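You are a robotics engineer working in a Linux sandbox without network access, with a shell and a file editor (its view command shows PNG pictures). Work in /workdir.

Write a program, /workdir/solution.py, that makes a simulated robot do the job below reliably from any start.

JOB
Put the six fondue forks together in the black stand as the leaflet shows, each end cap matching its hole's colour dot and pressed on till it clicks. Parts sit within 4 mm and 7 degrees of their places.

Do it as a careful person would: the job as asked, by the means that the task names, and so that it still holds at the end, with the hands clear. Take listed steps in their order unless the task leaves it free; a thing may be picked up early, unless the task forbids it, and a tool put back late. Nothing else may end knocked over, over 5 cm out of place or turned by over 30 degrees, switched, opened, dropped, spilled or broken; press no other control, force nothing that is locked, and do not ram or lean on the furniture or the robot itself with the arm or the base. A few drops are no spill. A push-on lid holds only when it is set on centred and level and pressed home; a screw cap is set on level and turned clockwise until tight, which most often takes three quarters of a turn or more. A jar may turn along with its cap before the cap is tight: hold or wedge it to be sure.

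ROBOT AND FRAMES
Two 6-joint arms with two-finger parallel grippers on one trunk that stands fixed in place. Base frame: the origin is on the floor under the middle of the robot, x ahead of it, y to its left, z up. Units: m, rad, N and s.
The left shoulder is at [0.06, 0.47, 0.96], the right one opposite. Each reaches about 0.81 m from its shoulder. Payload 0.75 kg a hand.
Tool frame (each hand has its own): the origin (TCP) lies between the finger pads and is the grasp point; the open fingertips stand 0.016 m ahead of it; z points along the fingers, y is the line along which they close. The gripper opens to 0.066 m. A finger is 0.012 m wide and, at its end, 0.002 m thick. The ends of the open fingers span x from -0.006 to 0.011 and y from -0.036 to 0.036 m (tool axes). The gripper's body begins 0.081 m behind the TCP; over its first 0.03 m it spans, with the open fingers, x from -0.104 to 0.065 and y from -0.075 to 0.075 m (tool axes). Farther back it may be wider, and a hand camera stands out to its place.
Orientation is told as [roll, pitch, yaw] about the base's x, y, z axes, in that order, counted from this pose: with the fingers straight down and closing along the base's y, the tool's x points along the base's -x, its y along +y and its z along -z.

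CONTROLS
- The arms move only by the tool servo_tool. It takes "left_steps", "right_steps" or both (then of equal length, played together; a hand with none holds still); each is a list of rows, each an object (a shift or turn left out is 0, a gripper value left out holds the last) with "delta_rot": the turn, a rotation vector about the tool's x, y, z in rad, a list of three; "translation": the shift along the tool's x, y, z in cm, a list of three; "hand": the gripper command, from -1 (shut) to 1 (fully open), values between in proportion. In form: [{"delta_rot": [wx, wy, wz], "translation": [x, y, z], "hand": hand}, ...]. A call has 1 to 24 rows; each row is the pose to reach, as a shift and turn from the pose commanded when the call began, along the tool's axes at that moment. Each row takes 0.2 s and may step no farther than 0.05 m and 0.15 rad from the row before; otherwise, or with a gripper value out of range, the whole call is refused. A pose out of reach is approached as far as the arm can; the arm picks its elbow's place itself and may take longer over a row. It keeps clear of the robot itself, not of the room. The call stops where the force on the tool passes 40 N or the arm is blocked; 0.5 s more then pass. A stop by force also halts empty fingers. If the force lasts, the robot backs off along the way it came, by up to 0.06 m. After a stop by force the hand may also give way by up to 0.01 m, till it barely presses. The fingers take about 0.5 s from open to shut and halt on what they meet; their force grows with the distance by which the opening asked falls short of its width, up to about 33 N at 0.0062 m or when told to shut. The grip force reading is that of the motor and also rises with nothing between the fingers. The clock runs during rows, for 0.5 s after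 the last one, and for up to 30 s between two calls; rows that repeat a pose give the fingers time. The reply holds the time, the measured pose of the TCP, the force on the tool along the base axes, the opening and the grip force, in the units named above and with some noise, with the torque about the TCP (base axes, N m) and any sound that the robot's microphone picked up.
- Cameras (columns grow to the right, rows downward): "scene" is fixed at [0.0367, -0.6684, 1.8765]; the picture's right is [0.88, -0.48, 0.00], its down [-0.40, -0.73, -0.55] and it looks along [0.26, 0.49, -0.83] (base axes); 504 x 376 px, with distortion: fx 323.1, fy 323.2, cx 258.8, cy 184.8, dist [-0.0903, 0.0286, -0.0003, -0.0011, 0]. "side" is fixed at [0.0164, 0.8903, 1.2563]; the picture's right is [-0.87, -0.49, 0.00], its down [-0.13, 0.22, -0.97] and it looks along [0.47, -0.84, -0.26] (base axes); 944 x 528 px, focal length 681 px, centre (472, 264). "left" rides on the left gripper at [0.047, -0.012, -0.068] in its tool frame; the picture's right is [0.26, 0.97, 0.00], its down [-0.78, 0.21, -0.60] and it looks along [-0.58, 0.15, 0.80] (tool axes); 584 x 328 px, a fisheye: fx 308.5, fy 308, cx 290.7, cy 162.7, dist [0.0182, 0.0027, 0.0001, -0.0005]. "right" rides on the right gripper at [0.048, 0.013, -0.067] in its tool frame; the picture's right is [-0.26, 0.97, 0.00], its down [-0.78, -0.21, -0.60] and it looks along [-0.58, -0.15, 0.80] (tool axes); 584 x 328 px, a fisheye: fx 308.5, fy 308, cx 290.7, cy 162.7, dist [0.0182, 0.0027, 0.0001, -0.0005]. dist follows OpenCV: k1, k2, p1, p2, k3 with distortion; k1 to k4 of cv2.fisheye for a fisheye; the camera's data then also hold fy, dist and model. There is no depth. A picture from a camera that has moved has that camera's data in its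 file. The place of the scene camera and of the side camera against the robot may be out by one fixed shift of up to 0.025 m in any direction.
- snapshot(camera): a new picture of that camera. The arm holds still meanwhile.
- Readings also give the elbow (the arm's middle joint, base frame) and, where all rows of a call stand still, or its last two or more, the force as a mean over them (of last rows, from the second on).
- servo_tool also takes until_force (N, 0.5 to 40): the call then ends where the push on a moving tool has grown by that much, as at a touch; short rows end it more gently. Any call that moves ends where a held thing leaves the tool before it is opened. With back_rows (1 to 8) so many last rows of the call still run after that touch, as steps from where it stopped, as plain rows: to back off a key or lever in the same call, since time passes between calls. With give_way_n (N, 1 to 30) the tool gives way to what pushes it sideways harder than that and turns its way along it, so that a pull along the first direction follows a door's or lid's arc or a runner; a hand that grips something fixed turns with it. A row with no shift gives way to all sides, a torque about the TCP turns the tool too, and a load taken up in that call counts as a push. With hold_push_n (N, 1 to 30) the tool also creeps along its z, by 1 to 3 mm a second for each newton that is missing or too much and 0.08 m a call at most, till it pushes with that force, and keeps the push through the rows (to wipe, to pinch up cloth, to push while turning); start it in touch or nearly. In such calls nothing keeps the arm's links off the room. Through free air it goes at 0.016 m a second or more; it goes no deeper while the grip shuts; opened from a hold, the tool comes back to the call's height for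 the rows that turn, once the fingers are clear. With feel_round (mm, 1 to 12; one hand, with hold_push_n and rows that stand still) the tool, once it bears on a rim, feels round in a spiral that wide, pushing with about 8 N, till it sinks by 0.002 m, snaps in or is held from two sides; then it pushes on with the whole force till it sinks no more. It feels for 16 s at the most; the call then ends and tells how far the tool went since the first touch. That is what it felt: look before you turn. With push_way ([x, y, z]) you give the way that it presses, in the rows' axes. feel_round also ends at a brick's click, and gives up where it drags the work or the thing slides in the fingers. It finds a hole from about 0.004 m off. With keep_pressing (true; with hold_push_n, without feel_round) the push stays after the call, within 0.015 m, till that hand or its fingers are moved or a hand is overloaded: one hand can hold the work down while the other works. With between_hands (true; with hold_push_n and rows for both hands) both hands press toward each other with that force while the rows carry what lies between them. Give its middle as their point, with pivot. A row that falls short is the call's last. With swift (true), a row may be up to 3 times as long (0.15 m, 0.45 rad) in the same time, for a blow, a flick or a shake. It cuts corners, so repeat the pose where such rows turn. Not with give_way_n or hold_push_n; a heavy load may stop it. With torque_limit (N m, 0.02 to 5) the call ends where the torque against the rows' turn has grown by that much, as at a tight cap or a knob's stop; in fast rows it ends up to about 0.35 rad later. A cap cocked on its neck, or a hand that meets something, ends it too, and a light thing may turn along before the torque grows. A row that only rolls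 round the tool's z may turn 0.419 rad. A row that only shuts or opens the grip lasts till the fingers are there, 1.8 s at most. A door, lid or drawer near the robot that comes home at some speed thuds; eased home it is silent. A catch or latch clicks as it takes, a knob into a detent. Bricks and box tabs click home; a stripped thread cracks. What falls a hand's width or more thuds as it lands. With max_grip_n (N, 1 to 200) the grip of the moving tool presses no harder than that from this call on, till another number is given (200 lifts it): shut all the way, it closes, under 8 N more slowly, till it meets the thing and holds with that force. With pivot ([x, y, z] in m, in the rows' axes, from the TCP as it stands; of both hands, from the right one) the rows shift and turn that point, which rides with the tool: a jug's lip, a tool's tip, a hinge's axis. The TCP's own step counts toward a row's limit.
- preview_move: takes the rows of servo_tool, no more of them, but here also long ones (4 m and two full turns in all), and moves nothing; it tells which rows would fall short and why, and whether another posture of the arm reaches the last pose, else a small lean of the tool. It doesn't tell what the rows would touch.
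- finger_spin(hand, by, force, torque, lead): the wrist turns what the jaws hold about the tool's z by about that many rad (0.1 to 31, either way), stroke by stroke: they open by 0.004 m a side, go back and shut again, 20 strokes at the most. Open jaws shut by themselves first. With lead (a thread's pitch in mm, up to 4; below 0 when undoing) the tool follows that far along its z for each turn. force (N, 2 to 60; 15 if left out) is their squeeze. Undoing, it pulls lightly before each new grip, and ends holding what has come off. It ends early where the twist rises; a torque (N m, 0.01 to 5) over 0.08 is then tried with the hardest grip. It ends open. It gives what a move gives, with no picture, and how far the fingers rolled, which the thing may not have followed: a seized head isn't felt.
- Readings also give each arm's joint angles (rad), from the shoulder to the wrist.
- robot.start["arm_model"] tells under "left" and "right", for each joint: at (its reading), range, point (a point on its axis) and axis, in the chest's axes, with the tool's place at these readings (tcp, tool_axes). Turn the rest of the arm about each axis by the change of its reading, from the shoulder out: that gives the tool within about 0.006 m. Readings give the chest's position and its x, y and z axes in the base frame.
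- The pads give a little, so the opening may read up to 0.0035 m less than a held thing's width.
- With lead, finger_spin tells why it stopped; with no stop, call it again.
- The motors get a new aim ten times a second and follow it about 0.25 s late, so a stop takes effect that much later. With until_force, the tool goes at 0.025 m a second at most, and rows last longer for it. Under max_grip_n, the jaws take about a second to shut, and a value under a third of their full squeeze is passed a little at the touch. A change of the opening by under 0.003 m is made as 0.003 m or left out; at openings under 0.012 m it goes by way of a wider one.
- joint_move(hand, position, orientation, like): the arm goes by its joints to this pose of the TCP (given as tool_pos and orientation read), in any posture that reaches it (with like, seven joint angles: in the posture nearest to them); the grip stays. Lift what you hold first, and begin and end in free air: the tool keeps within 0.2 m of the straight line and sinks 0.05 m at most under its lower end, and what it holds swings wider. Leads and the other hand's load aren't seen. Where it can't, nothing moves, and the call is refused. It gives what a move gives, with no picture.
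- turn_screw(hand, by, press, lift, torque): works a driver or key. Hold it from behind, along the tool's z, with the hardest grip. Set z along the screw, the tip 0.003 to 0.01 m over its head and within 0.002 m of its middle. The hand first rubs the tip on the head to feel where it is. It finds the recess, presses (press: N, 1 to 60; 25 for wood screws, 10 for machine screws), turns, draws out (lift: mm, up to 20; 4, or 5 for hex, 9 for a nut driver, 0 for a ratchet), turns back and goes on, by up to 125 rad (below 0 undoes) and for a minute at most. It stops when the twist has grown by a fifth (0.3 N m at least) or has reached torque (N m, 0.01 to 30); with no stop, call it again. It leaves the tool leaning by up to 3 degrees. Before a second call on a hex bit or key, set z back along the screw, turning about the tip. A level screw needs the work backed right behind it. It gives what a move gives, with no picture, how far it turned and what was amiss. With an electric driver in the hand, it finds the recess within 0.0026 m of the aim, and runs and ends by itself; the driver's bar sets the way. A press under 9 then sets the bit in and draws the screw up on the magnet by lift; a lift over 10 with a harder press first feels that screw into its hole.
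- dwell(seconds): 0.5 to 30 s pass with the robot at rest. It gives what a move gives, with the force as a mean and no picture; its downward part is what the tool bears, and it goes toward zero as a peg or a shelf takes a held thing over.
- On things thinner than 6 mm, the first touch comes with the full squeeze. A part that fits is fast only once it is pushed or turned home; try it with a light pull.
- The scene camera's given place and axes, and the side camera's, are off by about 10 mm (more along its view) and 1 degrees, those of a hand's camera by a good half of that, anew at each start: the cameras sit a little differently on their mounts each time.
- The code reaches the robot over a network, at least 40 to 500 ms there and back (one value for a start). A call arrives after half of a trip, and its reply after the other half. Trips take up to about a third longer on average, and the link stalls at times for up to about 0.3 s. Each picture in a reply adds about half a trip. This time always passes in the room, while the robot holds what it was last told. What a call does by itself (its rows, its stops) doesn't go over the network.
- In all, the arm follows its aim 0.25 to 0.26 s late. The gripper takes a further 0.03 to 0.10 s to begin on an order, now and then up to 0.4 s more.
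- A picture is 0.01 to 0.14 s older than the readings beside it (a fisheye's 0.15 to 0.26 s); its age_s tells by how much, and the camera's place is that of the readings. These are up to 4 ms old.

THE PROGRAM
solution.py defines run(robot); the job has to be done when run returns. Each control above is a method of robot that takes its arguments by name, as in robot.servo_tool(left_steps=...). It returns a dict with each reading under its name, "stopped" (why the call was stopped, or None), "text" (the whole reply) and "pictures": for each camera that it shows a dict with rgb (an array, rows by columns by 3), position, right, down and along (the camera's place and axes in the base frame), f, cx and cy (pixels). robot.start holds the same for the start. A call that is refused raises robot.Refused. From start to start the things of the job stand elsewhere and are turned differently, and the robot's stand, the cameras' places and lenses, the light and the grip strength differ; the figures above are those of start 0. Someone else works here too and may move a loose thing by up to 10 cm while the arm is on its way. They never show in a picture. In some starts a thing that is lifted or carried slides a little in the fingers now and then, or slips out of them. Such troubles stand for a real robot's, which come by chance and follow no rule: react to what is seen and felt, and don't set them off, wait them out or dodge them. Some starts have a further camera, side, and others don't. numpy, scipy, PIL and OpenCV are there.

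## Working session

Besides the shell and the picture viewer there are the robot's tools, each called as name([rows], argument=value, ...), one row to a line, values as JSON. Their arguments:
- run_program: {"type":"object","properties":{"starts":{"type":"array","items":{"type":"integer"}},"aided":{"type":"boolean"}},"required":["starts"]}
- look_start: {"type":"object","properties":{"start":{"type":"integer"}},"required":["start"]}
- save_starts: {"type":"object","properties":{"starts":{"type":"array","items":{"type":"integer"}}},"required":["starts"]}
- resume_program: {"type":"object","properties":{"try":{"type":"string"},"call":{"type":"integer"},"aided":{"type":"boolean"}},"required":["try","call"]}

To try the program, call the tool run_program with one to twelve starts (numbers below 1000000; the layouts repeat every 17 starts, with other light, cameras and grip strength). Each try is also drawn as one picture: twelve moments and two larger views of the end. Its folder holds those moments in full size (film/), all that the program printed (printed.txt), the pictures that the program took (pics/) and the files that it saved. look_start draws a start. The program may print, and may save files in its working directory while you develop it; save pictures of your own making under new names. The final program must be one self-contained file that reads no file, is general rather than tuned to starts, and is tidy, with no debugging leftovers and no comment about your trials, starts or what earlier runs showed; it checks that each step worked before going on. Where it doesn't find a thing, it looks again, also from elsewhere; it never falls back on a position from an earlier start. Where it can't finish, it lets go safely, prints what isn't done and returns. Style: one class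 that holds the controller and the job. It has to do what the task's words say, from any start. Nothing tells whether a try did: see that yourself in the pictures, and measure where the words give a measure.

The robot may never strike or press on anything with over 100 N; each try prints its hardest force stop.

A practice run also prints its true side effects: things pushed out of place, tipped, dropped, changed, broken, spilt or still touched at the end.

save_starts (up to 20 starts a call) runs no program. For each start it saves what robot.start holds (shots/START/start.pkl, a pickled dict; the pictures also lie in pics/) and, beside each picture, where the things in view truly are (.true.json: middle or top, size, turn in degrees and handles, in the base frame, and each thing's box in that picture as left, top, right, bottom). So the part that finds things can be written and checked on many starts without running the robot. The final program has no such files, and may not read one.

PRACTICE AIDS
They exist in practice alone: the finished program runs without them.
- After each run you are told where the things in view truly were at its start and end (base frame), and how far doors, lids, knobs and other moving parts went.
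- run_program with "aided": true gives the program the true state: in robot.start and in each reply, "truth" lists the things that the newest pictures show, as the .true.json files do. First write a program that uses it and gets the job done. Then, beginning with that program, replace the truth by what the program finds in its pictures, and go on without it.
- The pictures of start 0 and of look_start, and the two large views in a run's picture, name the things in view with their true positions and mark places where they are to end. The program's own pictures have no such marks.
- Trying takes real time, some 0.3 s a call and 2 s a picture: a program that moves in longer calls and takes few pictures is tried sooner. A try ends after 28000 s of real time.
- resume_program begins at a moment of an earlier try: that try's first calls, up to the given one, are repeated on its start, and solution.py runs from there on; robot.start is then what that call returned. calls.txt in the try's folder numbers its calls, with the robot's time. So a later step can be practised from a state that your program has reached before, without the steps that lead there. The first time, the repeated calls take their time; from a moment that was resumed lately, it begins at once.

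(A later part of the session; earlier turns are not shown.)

```bash
cd /workdir && cat src/a_geometry.py src/b_shapes.py
```

```text
"""Puts six fondue forks together in their stand: stems, then handles, then end caps.

Things are found by fitting their outlines to the edges in the hand cameras' pictures.
The arms are calibrated on the stand. While one hand holds a part over its place, the
other hand's camera measures what is left of the offset.
"""
from itertools import product
from types import SimpleNamespace as Record

import cv2
import numpy as np
from numpy.linalg import inv, norm
from scipy.optimize import least_squares
from scipy.spatial import ConvexHull
from scipy.spatial.transform import Rotation

MM = 0.001
DEG = np.pi / 180
X, Y, Z = np.eye(3)
ZERO = np.zeros(3)


# ---------------------------------------------------------------- poses

def frame(at=ZERO, turn=ZERO):
    """Poses (4 x 4) from positions and rotation vectors."""
    at, turn = np.broadcast_arrays(np.asarray(at, float), np.asarray(turn, float))
    pose = np.tile(np.eye(4), at.shape[:-1] + (1, 1))
    matrices = Rotation.from_rotvec(turn.reshape(-1, 3).copy()).as_matrix()
    pose[..., :3, :3] = matrices.reshape(at.shape + (3,))
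    pose[..., :3, 3] = at
    return pose


def turned(axis, angle):
    return frame(turn=np.multiply.outer(angle, axis))


def twist(pose):
    """Position and rotation vector of one pose."""
    return np.r_[pose[:3, 3], Rotation.from_matrix(pose[:3, :3]).as_rotvec()]


def place(pose):
    return pose[..., :3, 3]


def carry(pose, points):
    """Points given in a pose's axes, told in the axes in which the pose is given."""
    if np.ndim(points) == 1:
        return pose[..., :3, :3] @ points + place(pose)
    return points @ np.swapaxes(pose[..., :3, :3], -1, -2) + place(pose)[..., None, :]


def unit(vectors):
    return vectors / (norm(vectors, axis=-1, keepdims=True) + 1e-12)


def swing(start, end):
    """The shortest rotation vector from one direction to another."""
    axis = np.cross(start, end)
    return unit(axis + 1e-9 * X) * np.arctan2(norm(axis), start @ end)


def about(point, turn=ZERO, shift=ZERO):
    """The motion that turns about a point and then shifts."""
    return frame(point + shift, turn) @ frame(-point)


# ---------------------------------------------------------------- arms

HANDS = ("left", "right")
OTHER = {"left": "right", "right": "left"}
SHOULDER = {"left": (0.06, 0.47, 0.96), "right": (0.06, -0.47, 0.96)}
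READING_SIGN = {"left": np.array([-1, 1, 1, -1, 1, -1]), "right": np.ones(6)}
READING_SLOT = [0, 1, 3, 4, 5, 6]
UPPER_ARM, ELBOW_CRANK, FOREARM, HAND = 0.30585, 0.1958, 0.3, 0.1997
CHAIN = ((Z, ZERO), (Y, ZERO),
         (Y, UPPER_ARM * (np.sin(ELBOW_CRANK) * X + np.cos(ELBOW_CRANK) * Z)),
         (Z, FOREARM * Z), (Y, ZERO), (Z, HAND * Z))
JOINT_LOW = np.array([-2.9, -1.7, ELBOW_CRANK + 0.36, -2.9, 0.16, -2.9])
JOINT_HIGH = np.array([2.9, 1.17, 2.9, 2.9, 2.1, 2.9])
JOINT_FRICTION = np.array([5.5, 10, 9, 3, 2.5, 6]) * 1e-3
JOINT_SAG = np.array([0, 30, 33, 90, 45, 0]) * 1e-3
SHOULDER_SAG = 20e-3
JOINT_STIFFNESS = np.array([85, 235, 260, 62, 92, 20])
FINGERS_DOWN = turned(Y, np.pi)
FULL_OPENING = 0.066


def links(hand, joints):
    """The pose after each joint; the last one is the tool's."""
    pose, poses = frame(SHOULDER[hand]), []
    for index, (axis, ahead) in enumerate(CHAIN):
        pose = pose @ frame(ahead, joints[..., index, None] * axis)
        poses.append(pose)
    return poses


def tool_pose(hand, joints):
    return links(hand, joints)[-1]


def joints_for(hand, pose):
    """Joint angles for tool poses; out of reach, the elbow comes out straight."""
    x, y, z = np.moveaxis(carry(pose, -HAND * Z) - SHOULDER[hand], -1, 0)
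    cosine = (x * x + y * y + z * z - UPPER_ARM ** 2 - FOREARM ** 2) / (2 * UPPER_ARM * FOREARM)
    bend = np.arccos(np.clip(cosine, -1, 1))
    pitch = np.arctan2(np.hypot(x, y), z) - np.arctan2(FOREARM * np.sin(bend),
                                                       UPPER_ARM + FOREARM * np.cos(bend))
    yaw = np.arctan2(y, x)
    wrist = turned(Y, -pitch - bend) @ turned(Z, -yaw) @ pose
    return np.stack([yaw, pitch - ELBOW_CRANK, bend + ELBOW_CRANK,
                     np.arctan2(wrist[..., 1, 2], wrist[..., 0, 2]),
                     np.arccos(np.clip(wrist[..., 2, 2], -1, 1)),
                     np.arctan2(wrist[..., 2, 1], -wrist[..., 2, 0])], -1)


def levers(hand, joints, point):
    """How a point that rides with the tool moves with each joint (6 x 3)."""
    return np.array([np.cross(pose[:3, :3] @ axis, point - place(pose))
                     for pose, (axis, _) in zip(links(hand, joints), CHAIN)])


def sag(hand, joints):
    """How far each joint must be aimed past its place to bear the arm's weight."""
    poses = links(hand, joints)
    lift = JOINT_SAG * levers(hand, joints, carry(poses[-1], -HAND / 2 * Z))[:, 2]
    lift[1] += SHOULDER_SAG * levers(hand, joints, place(poses[2]))[1, 2]
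    return lift


# ---------------------------------------------------------------- shapes (sizes in mm)
# An outline row holds a point, the line's direction there, the normals of the two faces
# that meet in it and, for the flank of a body round the z axis, its signed radius and taper.

def line(start, end, face_a=ZERO, face_b=ZERO, step=6):
    start, end = np.array(start, float), np.array(end, float)
    count = max(2, round(norm(end - start) / step))
    points = start + np.outer((np.arange(count) + 0.5) / count, end - start)
    rest = np.r_[unit(end - start), face_a, face_b, 0, 0]
    return Record(outline=np.c_[points * MM, np.tile(rest, (count, 1))])


def flanks(low, high, radius, taper=0, step=4):
    rows = line(low * Z, high * Z, step=step).outline
    rows[:, 12], rows[:, 13] = radius * MM - taper * (rows[:, 2] - low * MM), taper
    return Record(outline=np.r_[rows, rows * np.where(np.arange(14) == 12, -1, 1)])


def ring(centre, radius, axis=Z, rim=False, count=12):
    angle = np.arange(count) * 2 * np.pi / count
    radial = np.outer(np.cos(angle), X) + np.outer(np.sin(angle), np.cross(axis, X))
    face = np.tile(axis, (count, 1))
    return Record(outline=np.c_[(np.array(centre) + radius * radial) * MM, np.cross(axis, radial),
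                                face, radial if rim else face, np.zeros((count, 2))])


def hull(points):
    """A convex body that hides what is behind it."""
    points = np.array(points, float) * MM
    return Record(hulls=[np.unique(ConvexHull(points).equations.round(6), axis=0)])


def prism(centre, size, rounding=0):
    """A box, with its upright edges rounded, that the arms keep clear of."""
    return Record(prisms=[np.r_[centre, np.array(size) / 2, rounding] * MM])


def shape(*pieces):
    outlines = [piece.outline for piece in pieces if hasattr(piece, "outline")]
    return Record(outline=np.vstack([np.zeros((0, 14))] + outlines),
                  hulls=sum((getattr(piece, "hulls", []) for piece in pieces), []),
                  prisms=sum((getattr(piece, "prisms", []) for piece in pieces), []))


def corners(centre, size):
    return np.array(list(product((-0.5, 0.5), repeat=3))) * size + centre


def box(centre, size, step=8):
    half, edges = np.array(size) / 2, []
    for (along, a, b), i, j in product(((X, Y, Z), (Y, Z, X), (Z, X, Y)), (-1, 1), (-1, 1)):
        middle = centre + half * (i * a + j * b)
        edges.append(line(middle - half * along, middle + half * along, i * a, j * b, step=step))
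    return shape(*edges, hull(corners(centre, size)), prism(centre, size))


def rod(low, high, radius, step=4):
    octagon = ring(ZERO, radius, count=8).outline[:, :3] / MM
    return shape(flanks(low, high, radius, step=step), hull(np.r_[octagon + low * Z, octagon + high * Z]),
                 prism((low + high) / 2 * Z, (2 * radius, 2 * radius, high - low), radius))


COUNTER_TOP = 0.9
PITCH = 42
ROW = (np.arange(6) - 2.5) * PITCH
STAND_HOLES = np.array([(x, 0, 140) for x in ROW])
STAND_DOTS = STAND_HOLES - 14.7 * Y
STAND_FRONT_DOTS = STAND_HOLES - 22.8 * Y - 8.2 * Z
RACK_HOLES = np.array([(x, y, 130.3) for x in (-40, 0, 40) for y in (-21, 21)])
BOARD_SPOTS = np.array([(x, 22.5, 12) for x in ROW])

STAND = shape(box((0, 0, 7), (279.6, 68.2, 14)), box((0, 0, 132.3), (276, 45.5, 15.4)),
              *(box((x, 0, 69.3), (10.8, 28, 110.6)) for x in (-131.7, 131.7)),
              *(ring(hole, 5.2, count=8) for hole in STAND_HOLES),
              *(ring(dot, 7) for dot in STAND_DOTS),
              *(ring(dot, 7, -Y) for dot in STAND_FRONT_DOTS))
RACK = shape(box((0, 0, 3.5), (131.6, 83.5, 7)), box((0, 0, 122.2), (131.6, 83.5, 16.2)),
             *(box((x, 0, 60.5), (10.5, 83.5, 107)) for x in (-60.55, 60.55)))
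BOARD = shape(box((0, 0, 6), (259.6, 84.2, 12)), *(prism(spot + 9 * Z, (4, 4, 18), 2) for spot in BOARD_SPOTS))
LEAFLET_LEAN = -30 * DEG
LEAFLET_CORNERS = [(0, 0, 0), (0, 0, 308), (-424, 0, 308), (-424, 0, 0)]
LEAFLET = shape(*(line(LEAFLET_CORNERS[i - 1], LEAFLET_CORNERS[i], step=12) for i in range(4)),
                hull(corners((-212, 2, 154), (424, 3, 308))), prism((-212, 30, 154), (430, 66, 314)))
STEM = shape(rod(11.3, 103, 2.1), rod(0, 11.3, 7.45, 3), rod(-18, 0, 3.5), rod(-95, -18, 1.5),
             ring(11.3 * Z, 7.45, Z, True), ring(ZERO, 7.45, -Z, True),
             line(103 * Z - X, 103 * Z + X), prism(-106 * Z, (7, 7, 22), 3.5))
HANDLE = shape(rod(0, 82, 7.3), ring(82 * Z, 7.3, Z, True, 16), ring(ZERO, 7.3, -Z, True, 16))
CAP = shape(rod(0, 13, 7.4, 2.2), flanks(13, 16, 7.4, 0.6, 1), ring(16 * Z, 5.6, Z, True, 16),
            ring(ZERO, 7.4, -Z, True, 16), ring(ZERO, 3.6, -Z, count=8), prism(14.5 * Z, (14, 14, 3), 7))


# One finger, in the tool's axes, with y counted outward from the pad.
FINGER = shape(
    line((9, -0.1, 14.7), (-1.5, -0.2, 14.7), step=1.5),
    *(line(start, end, step=3) for start, end in (
        ((9, -0.1, 14.7), (10.15, 1.13, 4.7)), ((10.15, 1.13, 4.7), (17.63, 5.48, -35.3)),
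        ((-1.5, -0.2, 14.7), (-5.14, 0.82, 4.8)), ((-5.14, 0.82, 4.8), (-19.94, 4.86, -37.3)),
        ((8.2, 1.9, 14.7), (17.21, 21.39, -30.3)), ((1.91, 1.82, -3.2), (9.79, 5.81, -43.3)),
        ((1.91, 1.82, -3.2), (-10.62, 5.28, -37.3)))),
    hull([(x, y, 15.2) for x in (-2, 9.5) for y in (-0.3, 2.4)]
         + [(x, y, -43) for x in (-23, 19.7) for y in (5.6, 27.5)]),
    hull([(x, y, z) for x, z in ((-23, -41), (19, -37), (29, -45), (32, -57), (24, -78), (-23, -78))
          for y in (6, 33)]))
GRIPPER = shape(hull(corners((0, 0, -93), (44, 150, 26))), hull(corners((0, 0, -170), (64, 64, 130))),
                hull(corners((-65, 0, -110), (80, 44, 44))))
# Balls (x, y, z, radius) that stand in for the hand when room is checked.
FINGER_BALLS = MM * np.array(
    [(x, 1 + 0.27 * back, 15 - back, 1.2 + 0.16 * back) for back in (1, 6, 12, 20, 30, 42)
     for x in np.linspace(-0.7 - 0.24 * back, 8.2 + 0.06 * back, 3)]
    + [(x, 20, z, 19) for x in (-6, 17) for z in (-50, -68)])
GRIPPER_BALLS = MM * np.array(
    [(0, y, -93, 26) for y in (-54, -20, 20, 54)] + [(47, y, -84, 20) for y in (-10, 10)]
    + [(-80, 0, -108, 32), (-45, 0, -118, 22), (0, 0, -130, 42), (0, 0, -165, 45), (0, 0, -200, 48)])
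FOREARM_BALLS = MM * np.array([(0, 0, z, 48) for z in range(0, 300, 50)])

# The counter with the cooking things at its back, and the room over it while unexplored.
KITCHEN = shape(prism((500, 0, 450), (2000, 3000, 900)), prism((830, 0, 950), (400, 3000, 140)),
                prism((650, -950, 950), (600, 800, 200)))
UNEXPLORED = shape(prism((860, 0, 1050), (1000, 1800, 360)), prism((800, 0, 950), (1050, 1800, 200)))
JUICER = shape(prism((0, 0, 44), (136, 136, 88), 68), prism((25, -100, 32), (80, 80, 64), 40),
               prism((112, 0, 11), (304, 430, 22)))
LIME_HEIGHT = 62 * MM
CAP_LEVEL = shape(prism((760, 0, 900), (1000, 1800, 58)))


PAD = np.array([3.5, 0, 8.5]) * MM
UNDERSIDE, UNDERSIDE_SLOPE = np.array([11.5, 0, -2]) * MM, 10.6 * DEG
STAND_OFF = 45 * MM
HOVER = 15 * MM
TIGHT = 0.06
YAWS = turned(Z, np.arange(0, 360, 6) * DEG)


def grip(along, steepest=75, back=0, aside=0, play=15, worth=1):
    """A way to hold a part: tool poses in the part's axes, by tilt and by turn about its axis.
    The pads lie this far along the axis, drawn back and aside, and open by play more than its width."""
    tilts = turned(Y, (90 + np.arange(0, steepest + 1, 7.5)) * DEG)[:, None]
    poses = frame(along * MM * Z) @ YAWS @ tilts @ frame(-PAD - (aside * X + back * Z) * MM)
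    return Record(poses=poses, play=play * MM, worth=worth)


# How each kind of part is handled. seat: where it ends, along the stem from the stand's top;
# end, middle: its leading end and its middle along its own axis; depth: how far it goes on
# or in; bite: from how far on it counts as entered; play: how far off centre it may start;
# width: its thickness where it is held; lift: how far it is first raised; turns: directions
# tried for it lying; stops: places on the board where it may be stood for a while.
PARTS = {
    "stem": Record(shape=STEM, seat=0, end=-117 * MM, middle=-7 * MM, depth=117 * MM, bite=5 * MM,
                   play=1 * MM, width=4.2 * MM, lift=130 * MM, turns=72,
                   grips=[grip(50), grip(70), grip(88), grip(40, back=4, worth=0.25)]),
    "handle": Record(shape=HANDLE, seat=11.3 * MM, end=0, middle=41 * MM, depth=91.7 * MM, bite=5 * MM,
                     play=0.6 * MM, width=15 * MM, lift=35 * MM, turns=36, stops=BOARD_SPOTS - 14 * Y,
                     grips=[grip(45), grip(60), grip(72), grip(50, back=4, worth=0.25)]),
    "cap": Record(shape=CAP, seat=94.3 * MM, end=0, middle=8 * MM, depth=8.7 * MM, bite=3 * MM,
                  play=0.6 * MM, width=15 * MM, lift=18 * MM, turns=24, stops=BOARD_SPOTS - 38 * Y,
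                  grips=[grip(9, 135), grip(11.5, 135), grip(8, 135, back=4, play=11, worth=0.25),
                         *(grip(11.5, 135, 3, aside, 9, 0.15) for aside in (-2, 2))]),
}


def stances(kind):
    """How a part may rest over a point of a level top: upright first, then lying."""
    yaws = np.arange(PARTS[kind].turns) * 2 * np.pi / PARTS[kind].turns
    lying = frame(7.3 * MM * Z, np.outer(yaws, Z)) @ turned(Y, np.pi / 2) @ frame(-PARTS[kind].middle * Z)
    return lying if kind == "stem" else np.r_[[frame()], lying]


def middle_of(part):
    return carry(part.pose, PARTS[part.kind].middle * Z)


def is_lying(part):
    return abs(part.pose[2, 2]) < 0.7


def distance_to(thing, points, within=0.075):
    """Signed distance from points to a thing's prisms; 1 for points well away from it."""
    prisms, local = np.array(thing.shape.prisms), carry(inv(thing.pose), points)
    near = ((local > (prisms[:, :3] - prisms[:, 3:6]).min(0) - within)
            & (local < (prisms[:, :3] + prisms[:, 3:6]).max(0) + within)).all(-1)
    (x, y, z), nearest, result = local[near].T, 1.0, np.ones(near.shape)
    for cx, cy, cz, hx, hy, hz, rounding in prisms if near.any() else ():
        a, b, c = abs(x - cx) - hx + rounding, abs(y - cy) - hy + rounding, abs(z - cz) - hz
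        for other, less in ((b, rounding), (c, 0)):
            outside = np.sqrt(np.maximum(a, 0) ** 2 + np.maximum(other, 0) ** 2)
            a = outside + np.minimum(np.maximum(a, other), 0) - less
        nearest = np.minimum(nearest, a)
    result[near] = nearest
    return result
```

```bash
cd /workdir && cat src/c_vision.py src/d_motion.py
```

```text
# ---------------------------------------------------------------- pictures

def read_view(name, picture):
    """A fisheye picture with its lens and its edges."""
    tone = cv2.GaussianBlur(np.sqrt(picture["rgb"].astype(np.float32) + 4) * 16, (0, 0), 0.6)
    return Record(name=name, rgb=picture["rgb"], fields={}, own_hand=[], other_hand=[],
                  focal=np.array([picture["f"], picture["fy"]]), bend=np.r_[1, picture["dist"]],
                  centre=np.array([picture["cx"], picture["cy"]]),
                  size=np.array(tone.shape[1::-1]), free=np.ones(tone.shape[:2], np.uint8),
                  slopes=[cv2.Sobel(tone, cv2.CV_32F, *way) / 8 for way in ((1, 0), (0, 1))])


def project(view, points):
    local = (points - place(view.pose)) @ view.pose[:3, :3]
    aside = np.hypot(local[..., 0], local[..., 1]) + 1e-12
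    angle = np.arctan2(aside, local[..., 2])
    radius = angle * np.polyval(view.bend[::-1], np.minimum(angle, 1.5) ** 2)
    return view.centre + view.focal * local[..., :2] * (radius / aside)[..., None]


def sample(image, pixels):
    """Picture values at a two-dimensional array of pixel places; zero outside."""
    return cv2.remap(image, np.clip(pixels, -9, 9999).astype(np.float32), None, cv2.INTER_LINEAR)


def edge_field(view, blur):
    """Edge strength and doubled edge angle as one vector, so that clutter averages out."""
    if blur not in view.fields:
        gx, gy = view.slopes
        strength = np.sqrt((gx * gx + gy * gy).sum(2)) + 1e-3
        field = np.dstack([(gx * gx - gy * gy).sum(2), (2 * gx * gy).sum(2)])
        field *= (view.free / (strength * np.hypot(strength, 7)))[..., None]
        view.fields[blur] = cv2.GaussianBlur(field, (0, 0), blur) * max(1, blur ** 0.7)
    return view.fields[blur]


def edge_score(view, pixels, normals, blur):
    """From -1 to 1: whether an edge with the given normal runs through each pixel."""
    field = sample(edge_field(view, blur), pixels)
    x, y = normals[..., 0], normals[..., 1]
    return field[..., 0] * (x * x - y * y) + field[..., 1] * (2 * x * y)


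def hidden(blockers, eye, points):
    """Which points the blockers hide from the eye."""
    result = np.zeros(len(points), bool)
    points = points + 1.2 * MM * unit(eye - points)
    for blocker in blockers:
        back = inv(blocker.pose)
        start, end = carry(back, points), carry(back, eye)
        for planes in blocker.shape.hulls:
            depth = start @ planes[:, :3].T + planes[:, 3] + 0.1 * MM
            rate = (end - start) @ planes[:, :3].T + 1e-12
            enter = np.where(rate < 0, -depth / rate, 0).max(1)
            leave = np.where(rate > 0, -depth / rate, 1).min(1)
            result |= np.maximum(enter, 0) < np.minimum(leave, 1)
    return result


def outline_from(outline, pose, eye):
    """An outline's points and directions at one or many poses, and which face the eye."""
    point, tangent, face_a, face_b, radius, taper = np.split(outline, (3, 6, 9, 12, 13), 1)
    eye = carry(inv(pose), eye)[..., None, :]
    x, y, z = np.split(eye, 3, -1)
    reach = np.hypot(x, y) + 1e-9
    cosine = np.clip((abs(radius) - taper * (z - point[:, 2:])) / reach, -1, 1)
    radial = (cosine * (x * X + y * Y) + np.sign(radius) * np.sqrt(1 - cosine ** 2) * (x * Y - y * X)) / reach
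    point, tangent = point + abs(radius) * radial, tangent - taper * radial
    ray = unit(eye - point)
    facing = np.where(face_a.any(1), np.maximum((ray * face_a).sum(-1), (ray * face_b).sum(-1)) > 0.08,
                      abs(cosine[..., 0]) < 0.95)
    return carry(pose, point), tangent @ np.swapaxes(pose[..., :3, :3], -1, -2), facing


def pixel_normals(view, points, tangents):
    pixels = project(view, points)
    return pixels, unit(project(view, points + 1e-4 * tangents) - pixels)[..., ::-1] * (1, -1)


def trace(view, things, blockers, margin=-3):
    """The outline points of the things that a view should show."""
    outlines = [outline_from(thing.shape.outline, thing.pose, place(view.pose)) for thing in things]
    points, tangents, shown = (np.concatenate(column) for column in zip(*outlines))
    owners = np.repeat(np.arange(len(things)), [len(outline[0]) for outline in outlines])
    pixels, normals = pixel_normals(view, points, tangents)
    shown &= ((pixels > -margin) & (pixels < view.size - 1 + margin)).all(1)
    shown[shown] = ~hidden(blockers + view.other_hand, place(view.pose), points[shown])
    if margin < 0:
        shown[shown] = ~hidden(view.own_hand, ZERO, carry(inv(view.pose), points[shown]))
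    return Record(points=points[shown], pixels=pixels[shown], normals=normals[shown],
                  owners=owners[shown])


def slopes_across(view, seen, steps):
    """How steeply the picture changes at some steps along each traced point's normal."""
    pixels = seen.pixels[:, None] + seen.normals[:, None] * steps[:, None]
    return norm(sum(sample(image, pixels) * seen.normals[:, axis, None, None]
                    for axis, image in enumerate(view.slopes)), axis=2)


def nearest_edges(view, seen, window):
    """How far along its normal an edge lies from each traced point, and whether one does."""
    steps = np.arange(-window - 1, window + 1.01, 0.25)
    slope = slopes_across(view, seen, steps)
    peaks = slope * (slope >= np.roll(slope, 1, 1)) * (slope > np.roll(slope, -1, 1))
    peaks *= abs(steps) <= window
    best = (np.minimum(peaks, 25) * np.exp(-0.5 * (steps / (0.6 * window)) ** 2)).argmax(1)
    weight = np.exp(-0.5 * ((steps - steps[best, None]) / 0.8) ** 2) * slope ** 3
    return (weight @ steps) / (weight.sum(1) + 1e-9), peaks[np.arange(len(best)), best] > 3.5


def freedom(members, origin, shift, turn):
    """Lets views or things move as one about a pose; shift (mm) and turn (degrees) are
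    the expected sizes of that motion along and about the pose's axes."""
    sigma = np.r_[np.broadcast_to(shift, 3) * MM, np.broadcast_to(turn, 3) * DEG]
    return Record(members=members, origin=origin.copy(), sigma=sigma, used=np.zeros(6))


def sliding(things, shift, turn=0):
    """The freedom of things that stand on a level top."""
    return freedom(things, frame(place(things[0].pose)), (shift, shift, 0), (0, 0, turn))


def pixel_shifts(view, things, seen, freedoms):
    """How the traced pixels move with each of the freedoms' motions (n x 2 x 6 freedoms)."""
    rates = np.stack([project(view, seen.points + 1e-5 * axis) - seen.pixels
                      for axis in (X, Y, Z)], -1) / 1e-5
    columns = []
    for free in freedoms:
        sign = np.array([thing in free.members for thing in things], float)[seen.owners]
        sign -= view in free.members
        if not sign.any():
            columns.append(np.zeros(rates.shape[:2] + (6,)))
            continue
        spin = np.cross((seen.points - place(free.origin))[:, None], rates)
        axes = free.origin[:3, :3]
        columns.append(np.dstack([rates @ axes, spin @ axes]) * free.sigma * sign[:, None, None])
    return np.dstack(columns)


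def displace(freedoms, amounts):
    for free, amount in zip(freedoms, amounts.reshape(-1, 6)):
        motion = free.origin @ frame(*np.split(amount * free.sigma, 2)) @ inv(free.origin)
        free.used = free.used + amount
        for member in free.members:
            member.pose = motion @ member.pose


def search(views, things, freedoms, blockers, rng, draws=1500):
    """Moves the freedoms to where the outlines meet most edges, from far off."""
    traces = [(view, trace(view, things, blockers, 30)) for view in views]
    traces = [(view, seen, pixel_shifts(view, things, seen, freedoms))
              for view, seen in traces if len(seen.points)]
    if not traces:
        return
    rates = np.vstack([np.einsum("ni,nik->nk", seen.normals, shifts) for _, seen, shifts in traces])
    stiffness = rates.T @ rates / len(rates)
    size = len(stiffness)
    pool = rng.normal(size=(draws, size)) * np.minimum(np.arange(draws), 1)[:, None]
    widest = np.clip(np.sqrt(np.trace(stiffness)) / 4, 1.5, 6)
    for blur in [blur for blur in (6, 6, 3, 3, 3, 1.5, 1.5, 1.5) if blur <= widest] + [0.7, 0.7]:
        score = -0.004 * (pool ** 2).sum(1)
        for view, seen, shifts in traces:
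            pixels = seen.pixels + (pool @ shifts.reshape(-1, size).T).reshape(len(pool), -1, 2)
            score += edge_score(view, pixels, seen.normals, blur).sum(1) / len(rates)
        best = pool[np.argsort(-score)[:20]]
        step = np.linalg.cholesky(inv(stiffness / (0.8 * blur) ** 2 + 4 * np.eye(size)))
        pool = np.vstack([best, np.repeat(best, 25, 0) + rng.normal(size=(500, size)) @ step.T])
    displace(freedoms, best[0])


def fit(views, things, freedoms, blockers, windows=(3, 2, 1.5)):
    """Moves the freedoms till the outlines lie on the nearest edges; gives the covariance."""
    total = np.concatenate([free.used for free in freedoms])
    information = np.eye(len(total))
    for window in windows:
        rates, misses = [np.zeros((0, len(total)))], [[]]
        for view in views:
            seen = trace(view, things, blockers)
            if len(seen.points):
                miss, found = nearest_edges(view, seen, window)
                shifts = pixel_shifts(view, things, seen, freedoms)
                rates.append(np.einsum("ni,nik->nk", seen.normals, shifts)[found])
                misses.append(miss[found])
        rates, misses, step = np.vstack(rates), np.concatenate(misses), 0 * total
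        for scale in (window, window / 2, window / 3):
            weighted = rates.T / (1 + ((misses - rates @ step) / scale) ** 2)
            information = weighted @ rates + np.eye(len(total))
            step = np.linalg.solve(information, weighted @ misses - total)
        displace(freedoms, step)
        total += step
    sigma = np.concatenate([free.sigma for free in freedoms])
    return inv(information) * np.outer(sigma, sigma)


def agreement(views, things, blockers, least=12, crisp=False):
    """Mean edge score along the things' outlines; low where too little of them shows.
    With crisp, edges as soft as a shadow's count less."""
    total = count = 0
    for view in views:
        seen = trace(view, things, blockers)
        if len(seen.points):
            score = edge_score(view, seen.pixels[None], seen.normals, 0.7)[0]
            if crisp:
                slope = slopes_across(view, seen, np.array([-3, -1, 0, 1, 3]))
                softness = np.minimum(slope[:, 0], slope[:, 4]) / (slope[:, 1:4].max(1) + 1e-3)
                score *= np.clip(1.4 - 2 * softness, 0, 1)
            total, count = total + score.sum(), count + len(score)
    return total / max(least, count)


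def sweep(views, form, poses, blur):
    """How well the views show a shape at each of many poses."""
    outline = form.outline[::max(1, len(form.outline) // 45) | 1]
    scores = []
    for some in np.array_split(poses.reshape(-1, 4, 4), poses.size // 16000 + 1):
        total, count = np.zeros(len(some)), np.full(len(some), float(len(outline)))
        for view in views:
            probes = project(view, carry(some, outline[::len(outline) // 3, :3]))
            near = np.flatnonzero(sample(view.free, probes).any(1))
            if len(near):
                points, tangents, facing = outline_from(outline, some[near], place(view.pose))
                pixels, normals = pixel_normals(view, points, tangents)
                total[near] += (edge_score(view, pixels, normals, blur) * facing).sum(1)
                count[near] += (sample(view.free, pixels) * facing).sum(1)
        scores.append(total / count)
    return np.concatenate(scores).reshape(poses.shape[:-2])


def tint(views, points, blockers):
    """The colour round some points as two contrasts and a brightness; None if no view shows them."""
    colours = []
    for view in views:
        pixels = project(view, points)[None]
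        shown = (sample(view.free, pixels)[0] > 0) & ~hidden(blockers + view.other_hand, place(view.pose), points)
        if shown.mean() > 0.6:
            colours.append(np.median(sample(view.rgb, pixels)[0, shown], 0))
    if not colours:
        return None
    red, green, blue = np.median(colours, 0)
    level = max(red, green, blue) + 25
    return np.array([(red - green) / level, ((red + green) / 2 - blue) / level, 0.3 * np.log(level)])


def level_grid(centre, reach, step):
    """Level points in a square round a centre."""
    steps = np.arange(-reach, reach + step / 2, step)
    return centre + steps[:, None, None] * X + steps[:, None] * Y


def counter_grid(step, height=COUNTER_TOP):
    """Level points over the part of the counter that the arms reach."""
    x, y = np.meshgrid(np.arange(0.24, 0.68, step), np.arange(-0.56, 0.56, step), indexing="ij")
    return np.dstack([x, y, np.full(x.shape, height)])


def peaks(score, count, width):
    """Indices of the highest local maxima of a score map."""
    score = score.astype(np.float32)
    tops = np.argwhere(score >= cv2.dilate(score, np.ones((width, width), np.uint8)))
    return [tuple(top) for top in tops[np.argsort(-score[tuple(tops.T)])[:count]]]


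def lattice(score, step, spots, weights, count=1, scales=(1,)):
    """Poses on the counter, facing the robot, at which weighted spots (mm) gather most score."""
    pad = int(0.25 / step)
    padded, (rows, columns) = np.pad(score.astype(np.float32), pad), score.shape
    best, best_yaw = np.full(score.shape, -np.inf), np.zeros(score.shape)
    for yaw, scale in product(np.arange(-135, -44, 1.5) * DEG, scales):
        cells = np.rint(carry(turned(Z, yaw), spots * MM * scale / step)[:, :2]).astype(int) + pad
        total = sum(weight * padded[i:i + rows, j:j + columns] for (i, j), weight in zip(cells, weights))
        best_yaw[total > best] = yaw
        best = np.maximum(best, total)
    grid = counter_grid(step)
    return [frame(grid[top], best_yaw[top] * Z) for top in peaks(best, count, 11)]


def dot_rows(view):
    """Likely poses of the stand: where a dark bar bears a row of light dots."""
    step = 3 * MM
    grid = counter_grid(step, COUNTER_TOP + STAND_DOTS[0, 2] * MM)
    light = cv2.GaussianBlur(view.rgb.max(2), (0, 0), 1.5) / np.float32(np.median(view.rgb.max(2)[view.free > 0]))
    dark = sample(np.clip(2.2 - 2.5 * light, 0, 1) * view.free, project(view, grid))
    gaps = np.r_[STAND_DOTS - 21 * X, STAND_DOTS[-1:] + 21 * X]
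    spots = np.r_[STAND_DOTS, gaps, gaps + 18 * Y]
    return lattice(dark, step, spots, [-1] * 6 + [0.7] * 7 + [0.4] * 7, 5, np.arange(0.86, 1.17, 0.04))


# ---------------------------------------------------------------- the job

class ForkJob:
    """Controls both arms and assembles the forks. A step that fails raises RuntimeError."""

    def __init__(self, robot):
        self.robot = robot
        self.reading = robot.start
        self.rng = np.random.default_rng(0)
        self.serial = 0
        self.arms = {hand: self.new_arm(hand) for hand in HANDS}
        self.unexplored = self.new_thing("unexplored", UNEXPLORED, frame())
        self.things = [self.new_thing("kitchen", KITCHEN, frame()), self.unexplored]
        self.stand = self.board = self.rack = self.dots = None
        self.move = self.lost_at = self.rack_home = None
        self.clicked, self.unrest = False, 0
        self.forks = [[] for _ in STAND_HOLES]

    def new_name(self, kind):
        self.serial += 1
        return f"{kind} {self.serial}"

    def new_thing(self, kind, form, pose):
        return Record(name=self.new_name(kind), kind=kind, shape=form, pose=pose)

    def add(self, kind, form, pose):
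        self.things.append(self.new_thing(kind, form, pose))
        return self.things[-1]

    def new_arm(self, hand):
        """offset: true less read joint angles; aim: the commanded joint angles;
        lead: how far the aim must be ahead to move each joint backward and forward."""
        picture = self.robot.start["pictures"][hand]
        axes = Rotation.from_matrix(np.c_[picture["right"], picture["down"], picture["along"]])
        pose = self.read_pose(hand)
        return Record(name=hand, offset=np.zeros(6), aim=joints_for(hand, pose), synced=False,
                      lead=np.outer((-1, 1), JOINT_FRICTION), held=None, in_hand=None, lens=None,
                      mount=inv(pose) @ frame(picture["position"], axes.as_rotvec()))

    # ------------------------------------------------------------ readings

    def read_pose(self, hand):
        turn = Rotation.from_euler("xyz", self.reading[hand + "_orientation"])
        return frame(self.reading[hand + "_tool_pos"], turn.as_rotvec()) @ FINGERS_DOWN

    def joints(self, hand):
        return joints_for(hand, self.read_pose(hand)) + self.arms[hand].offset

    def tool(self, hand):
        return tool_pose(hand, self.joints(hand))

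    def opening(self, hand):
        return self.reading[hand + "_gripper_width"]

    def take_reply(self, reply):
        self.reading = reply
        self.clicked |= any(sound in str(reply.get("heard")) for sound in ("snap", "click"))
        for hand, arm in self.arms.items():
            if arm.held:
                arm.held.pose = self.tool(hand) @ arm.in_hand
        if reply["stopped"]:
            for hand, arm in self.arms.items():
                arm.synced = False
            raise RuntimeError(f"a move was stopped: {reply['stopped']}")

    # ------------------------------------------------------------ commands

    def aim_for(self, hand, joints, way):
        """The command that brings the soft joints to these angles, each moving in its way."""
        arm = self.arms[hand]
        lead = arm.lead.mean(0) + way * (arm.lead[1] - arm.lead[0]) / 2
        return joints - arm.offset + sag(hand, joints) + lead

    def jump(self, hand, aim):
        """A short absolute move; it is finer than rows and makes the commanded pose known."""
        arm, pose = self.arms[hand], tool_pose(hand, aim)
        turn = Rotation.from_matrix((pose @ FINGERS_DOWN)[:3, :3])
        like = np.insert(aim * READING_SIGN[hand], 2, 0)
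        try:
            reply = self.robot.joint_move(hand=hand, position=place(pose).tolist(), like=like.tolist(),
                                          orientation=turn.as_euler("xyz").tolist())
        except self.robot.Refused:
            return self.steer(hand, [aim], 0.01)
        arm.aim, arm.synced = aim, True
        self.take_reply(reply)

    def steer(self, hand, aims, pace, rest=0):
        """Rows through the aims, at most a pace (m) apart."""
        arm, path = self.arms[hand], []
        for start, end in zip([arm.aim] + list(aims), aims):
            poses = tool_pose(hand, np.linspace(start, end, 9))
            steps = np.array([twist(step) for step in inv(poses[:-1]) @ poses[1:]])
            longest = max(norm(steps[:, :3], axis=1).max(), 0.33 * norm(steps[:, 3:], axis=1).max())
            path += list(np.linspace(start, end, int(8 * longest / pace) + 2)[1:])
        path += path[-1:] * rest
        for first in range(0, len(path), 24):
            some = np.array(path[first:first + 24])
            steps = map(twist, inv(tool_pose(hand, arm.aim)) @ tool_pose(hand, some))
            rows = [{"translation": (100 * step[:3]).tolist(), "delta_rot": step[3:].tolist()}
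                    for step in steps]
            self.reading = self.robot.servo_tool(**{hand + "_steps": rows})
            arm.aim = joints_for(hand, self.read_pose(hand)) if self.reading["stopped"] else some[-1]
            self.take_reply(self.reading)

    def follow(self, hand, path, pace, rest=0):
        """Moves along true joint angles, with friction and sag allowed for."""
        if not self.arms[hand].synced:
            self.jump(hand, self.aim_for(hand, self.joints(hand), 0))
        aims = []
        for start, end in zip([self.joints(hand)] + list(path), path):
            way = np.tanh((end - start) / (0.02 * abs(end - start).max() + 1e-4))
            aims += [self.aim_for(hand, start + share * (end - start), way) for share in (0.25, 1)]
        self.steer(hand, aims, pace, rest)

    def glide(self, hand, goal, pace):
        """Moves the tool along a straight line."""
        start = self.tool(hand)
        step = twist(inv(start) @ goal)
        shares = np.linspace(0, 1, int(norm(step[:3]) / 0.02) + 2)[1:, None]
        path = joints_for(hand, start @ frame(shares * step[:3], shares * step[3:]))
        self.follow(hand, path, pace, rest=1)

    def settle(self, hand, goal, point, tolerance):
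        """Trims the joints till a point of the tool is within tolerance of its place at the goal.
        Height counts less than sideways offset."""
        arm, weight = self.arms[hand], np.array([1, 1, 0.4, 0.04, 0.04, 0.01])
        for _ in range(7):
            joints = self.joints(hand)
            tool = tool_pose(hand, joints)
            miss = weight * np.r_[carry(goal, point) - carry(tool, point), twist(goal @ inv(tool))[3:]]
            if norm(miss) < tolerance:
                break
            axes = [pose[:3, :3] @ axis for pose, (axis, _) in zip(links(hand, joints), CHAIN)]
            rates = np.c_[levers(hand, joints, carry(tool, point)), axes] * weight
            step = np.linalg.solve(rates @ rates.T + 0.015 ** 2 * np.eye(6), rates @ miss)
            way = np.sign(step) * (abs(step) * norm(rates, axis=1) > tolerance / 3)
            self.jump(hand, self.aim_for(hand, joints + step * abs(way), way))
            short = np.clip(joints + step - self.joints(hand), -0.006, 0.006)
            arm.lead = np.clip(arm.lead + 0.6 * short * np.array([way < 0, way > 0]), -0.02, 0.02)

    def set_opening(self, hand, width):
        rows = [{"hand": 2 * width / FULL_OPENING - 1}] * 4
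        self.take_reply(self.robot.servo_tool(**{hand + "_steps": rows}))

    # ------------------------------------------------------------ room to move

    def hand_things(self, hand, tool):
        """Both fingers and the gripper's body for a pose of the tool."""
        half = self.opening(hand) / 2
        fingers = [tool @ frame(side * half * Y) @ np.diag([1, side, 1, 1]) for side in (1, -1)]
        return [self.new_thing("finger", FINGER, pose) for pose in fingers] + [
            self.new_thing("gripper", GRIPPER, tool)]

    def balls(self, hand, joints, opening, loaded=True):
        """Centres and radii of the balls that cover an arm and what it holds."""
        arm, poses = self.arms[hand], links(hand, joints)
        finger = FINGER_BALLS + np.r_[opening / 2 * Y, 0]
        balls = np.r_[finger, finger * (1, -1, 1, 1), GRIPPER_BALLS]
        if arm.held and loaded:
            load = [(0, 0, z, radius) for _, _, middle, radius, _, half, _ in arm.held.shape.prisms
                    for z in np.arange(middle - half, middle + half, 8 * MM) + min(half, 4 * MM)]
            load = np.array(load)
            balls = np.r_[balls, np.c_[carry(arm.in_hand, load[:, :3]), load[:, 3]]]
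        centres = [carry(poses[-1], balls[:, :3]), carry(poses[2], FOREARM_BALLS[:, :3])]
        return np.concatenate(centres, -2), np.r_[balls[:, 3], FOREARM_BALLS[:, 3]]

    def room(self, hand, joints, opening, ignore=(), other_at=(), loaded=True):
        """For rows of joint angles: the least distance of the arm from everything else,
        the other arm included at the given joint angles."""
        centres, radii = self.balls(hand, joints, opening, loaded)
        least = np.full(len(joints), 0.1)
        for thing in self.things:
            if thing not in ignore and thing is not self.arms[hand].held:
                least = np.minimum(least, (distance_to(thing, centres) - radii).min(1))
        for other_joints in other_at:
            others = self.balls(OTHER[hand], other_joints, self.opening(OTHER[hand]))
            for centre, radius in list(zip(*others))[::2]:
                gap = norm(centres - centre, axis=2) - radii - radius
                least = np.minimum(least, gap.min(1) - 0.015)
        return least

    def joint_margin(self, hand, joints):
        """How far (rad) the joints keep from their limits and from a stretched arm or wrist."""
        read = joints - self.arms[hand].offset
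        return np.minimum(read - JOINT_LOW, JOINT_HIGH - read).min(-1)

    def route(self, hand, goal, attempts=250):
        """Joint angles to pass on a clear way to the goal, or None. Chains of random steps
        grow from both ends till two of them can be joined; the room asked for grows with
        the distance from the ends, and shrinks as attempts fail."""
        start, arm, rng = self.joints(hand), self.arms[hand], self.rng
        ends = place(tool_pose(hand, np.array([start, goal])))

        def room(joints):
            return self.room(hand, joints, self.opening(hand), other_at=[self.joints(OTHER[hand])])

        def clear(a, b, care=1.0):
            path = np.linspace(a, b, int(abs(b - a).max() / 0.025) + 3)
            apart = norm(place(tool_pose(hand, path))[:, None] - ends, axis=2)
            wanted = np.minimum((slacks + 0.25 * care ** 2 * apart).min(1), 0.02 * care)
            return (room(path[::5]) > wanted[::5]).all() and (room(path) > wanted).all()

        def aside(joints):
            spread, tool = rng.uniform(0.2, 1.6), tool_pose(hand, joints)
            shift = rng.normal(size=3) * 0.05 + (-0.02, 0, 0.06) - 0.04 * tool[:3, 2]
            moved = joints_for(hand, frame(spread * shift) @ tool)
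            if rng.random() < 0.5:
                moved[3:] = joints[3:] + spread * rng.normal(size=3) * 0.1
            return np.clip(moved, JOINT_LOW + arm.offset + 0.05, JOINT_HIGH + arm.offset)

        slacks = room(np.array([start, goal])) - 2 * MM
        if clear(start, goal):
            return [goal]
        chains = [[start]], [[goal]]
        for attempt in range(2 * attempts):
            own, others = chains[attempt % 2], chains[1 - attempt % 2]
            chain, care = own[rng.integers(len(own)) * (rng.random() < 0.6)], max(0.4, 1 - attempt / 300)
            via = aside(chain[-1])
            if clear(chain[-1], via, care):
                own.append(chain + [via])
                for partner in others[:1] + others[1:][-2:]:
                    if clear(via, partner[-1], care):
                        path = own[-1] + partner[::-1]
                        return (path[::-1] if attempt % 2 else path)[1:]
        return None

    def travel(self, hand, goal, path=None):
        """Moves through free air to true joint angles."""
        path = path or self.route(hand, goal)
        if path is None:
            raise RuntimeError(f"the {hand} arm finds no clear way")
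        self.follow(hand, path, 0.025 if self.arms[hand].held else 0.04)
        if norm(place(self.tool(hand)) - place(tool_pose(hand, goal))) > 10 * MM:
            self.jump(hand, self.aim_for(hand, goal, 0))

    def park(self, hand):
        goal = joints_for(hand, frame((0.27, SHOULDER[hand][1], 1.27), 145 * DEG * Y))
        if abs(self.joints(hand) - goal).max() > 0.1:
            self.travel(hand, goal)
```

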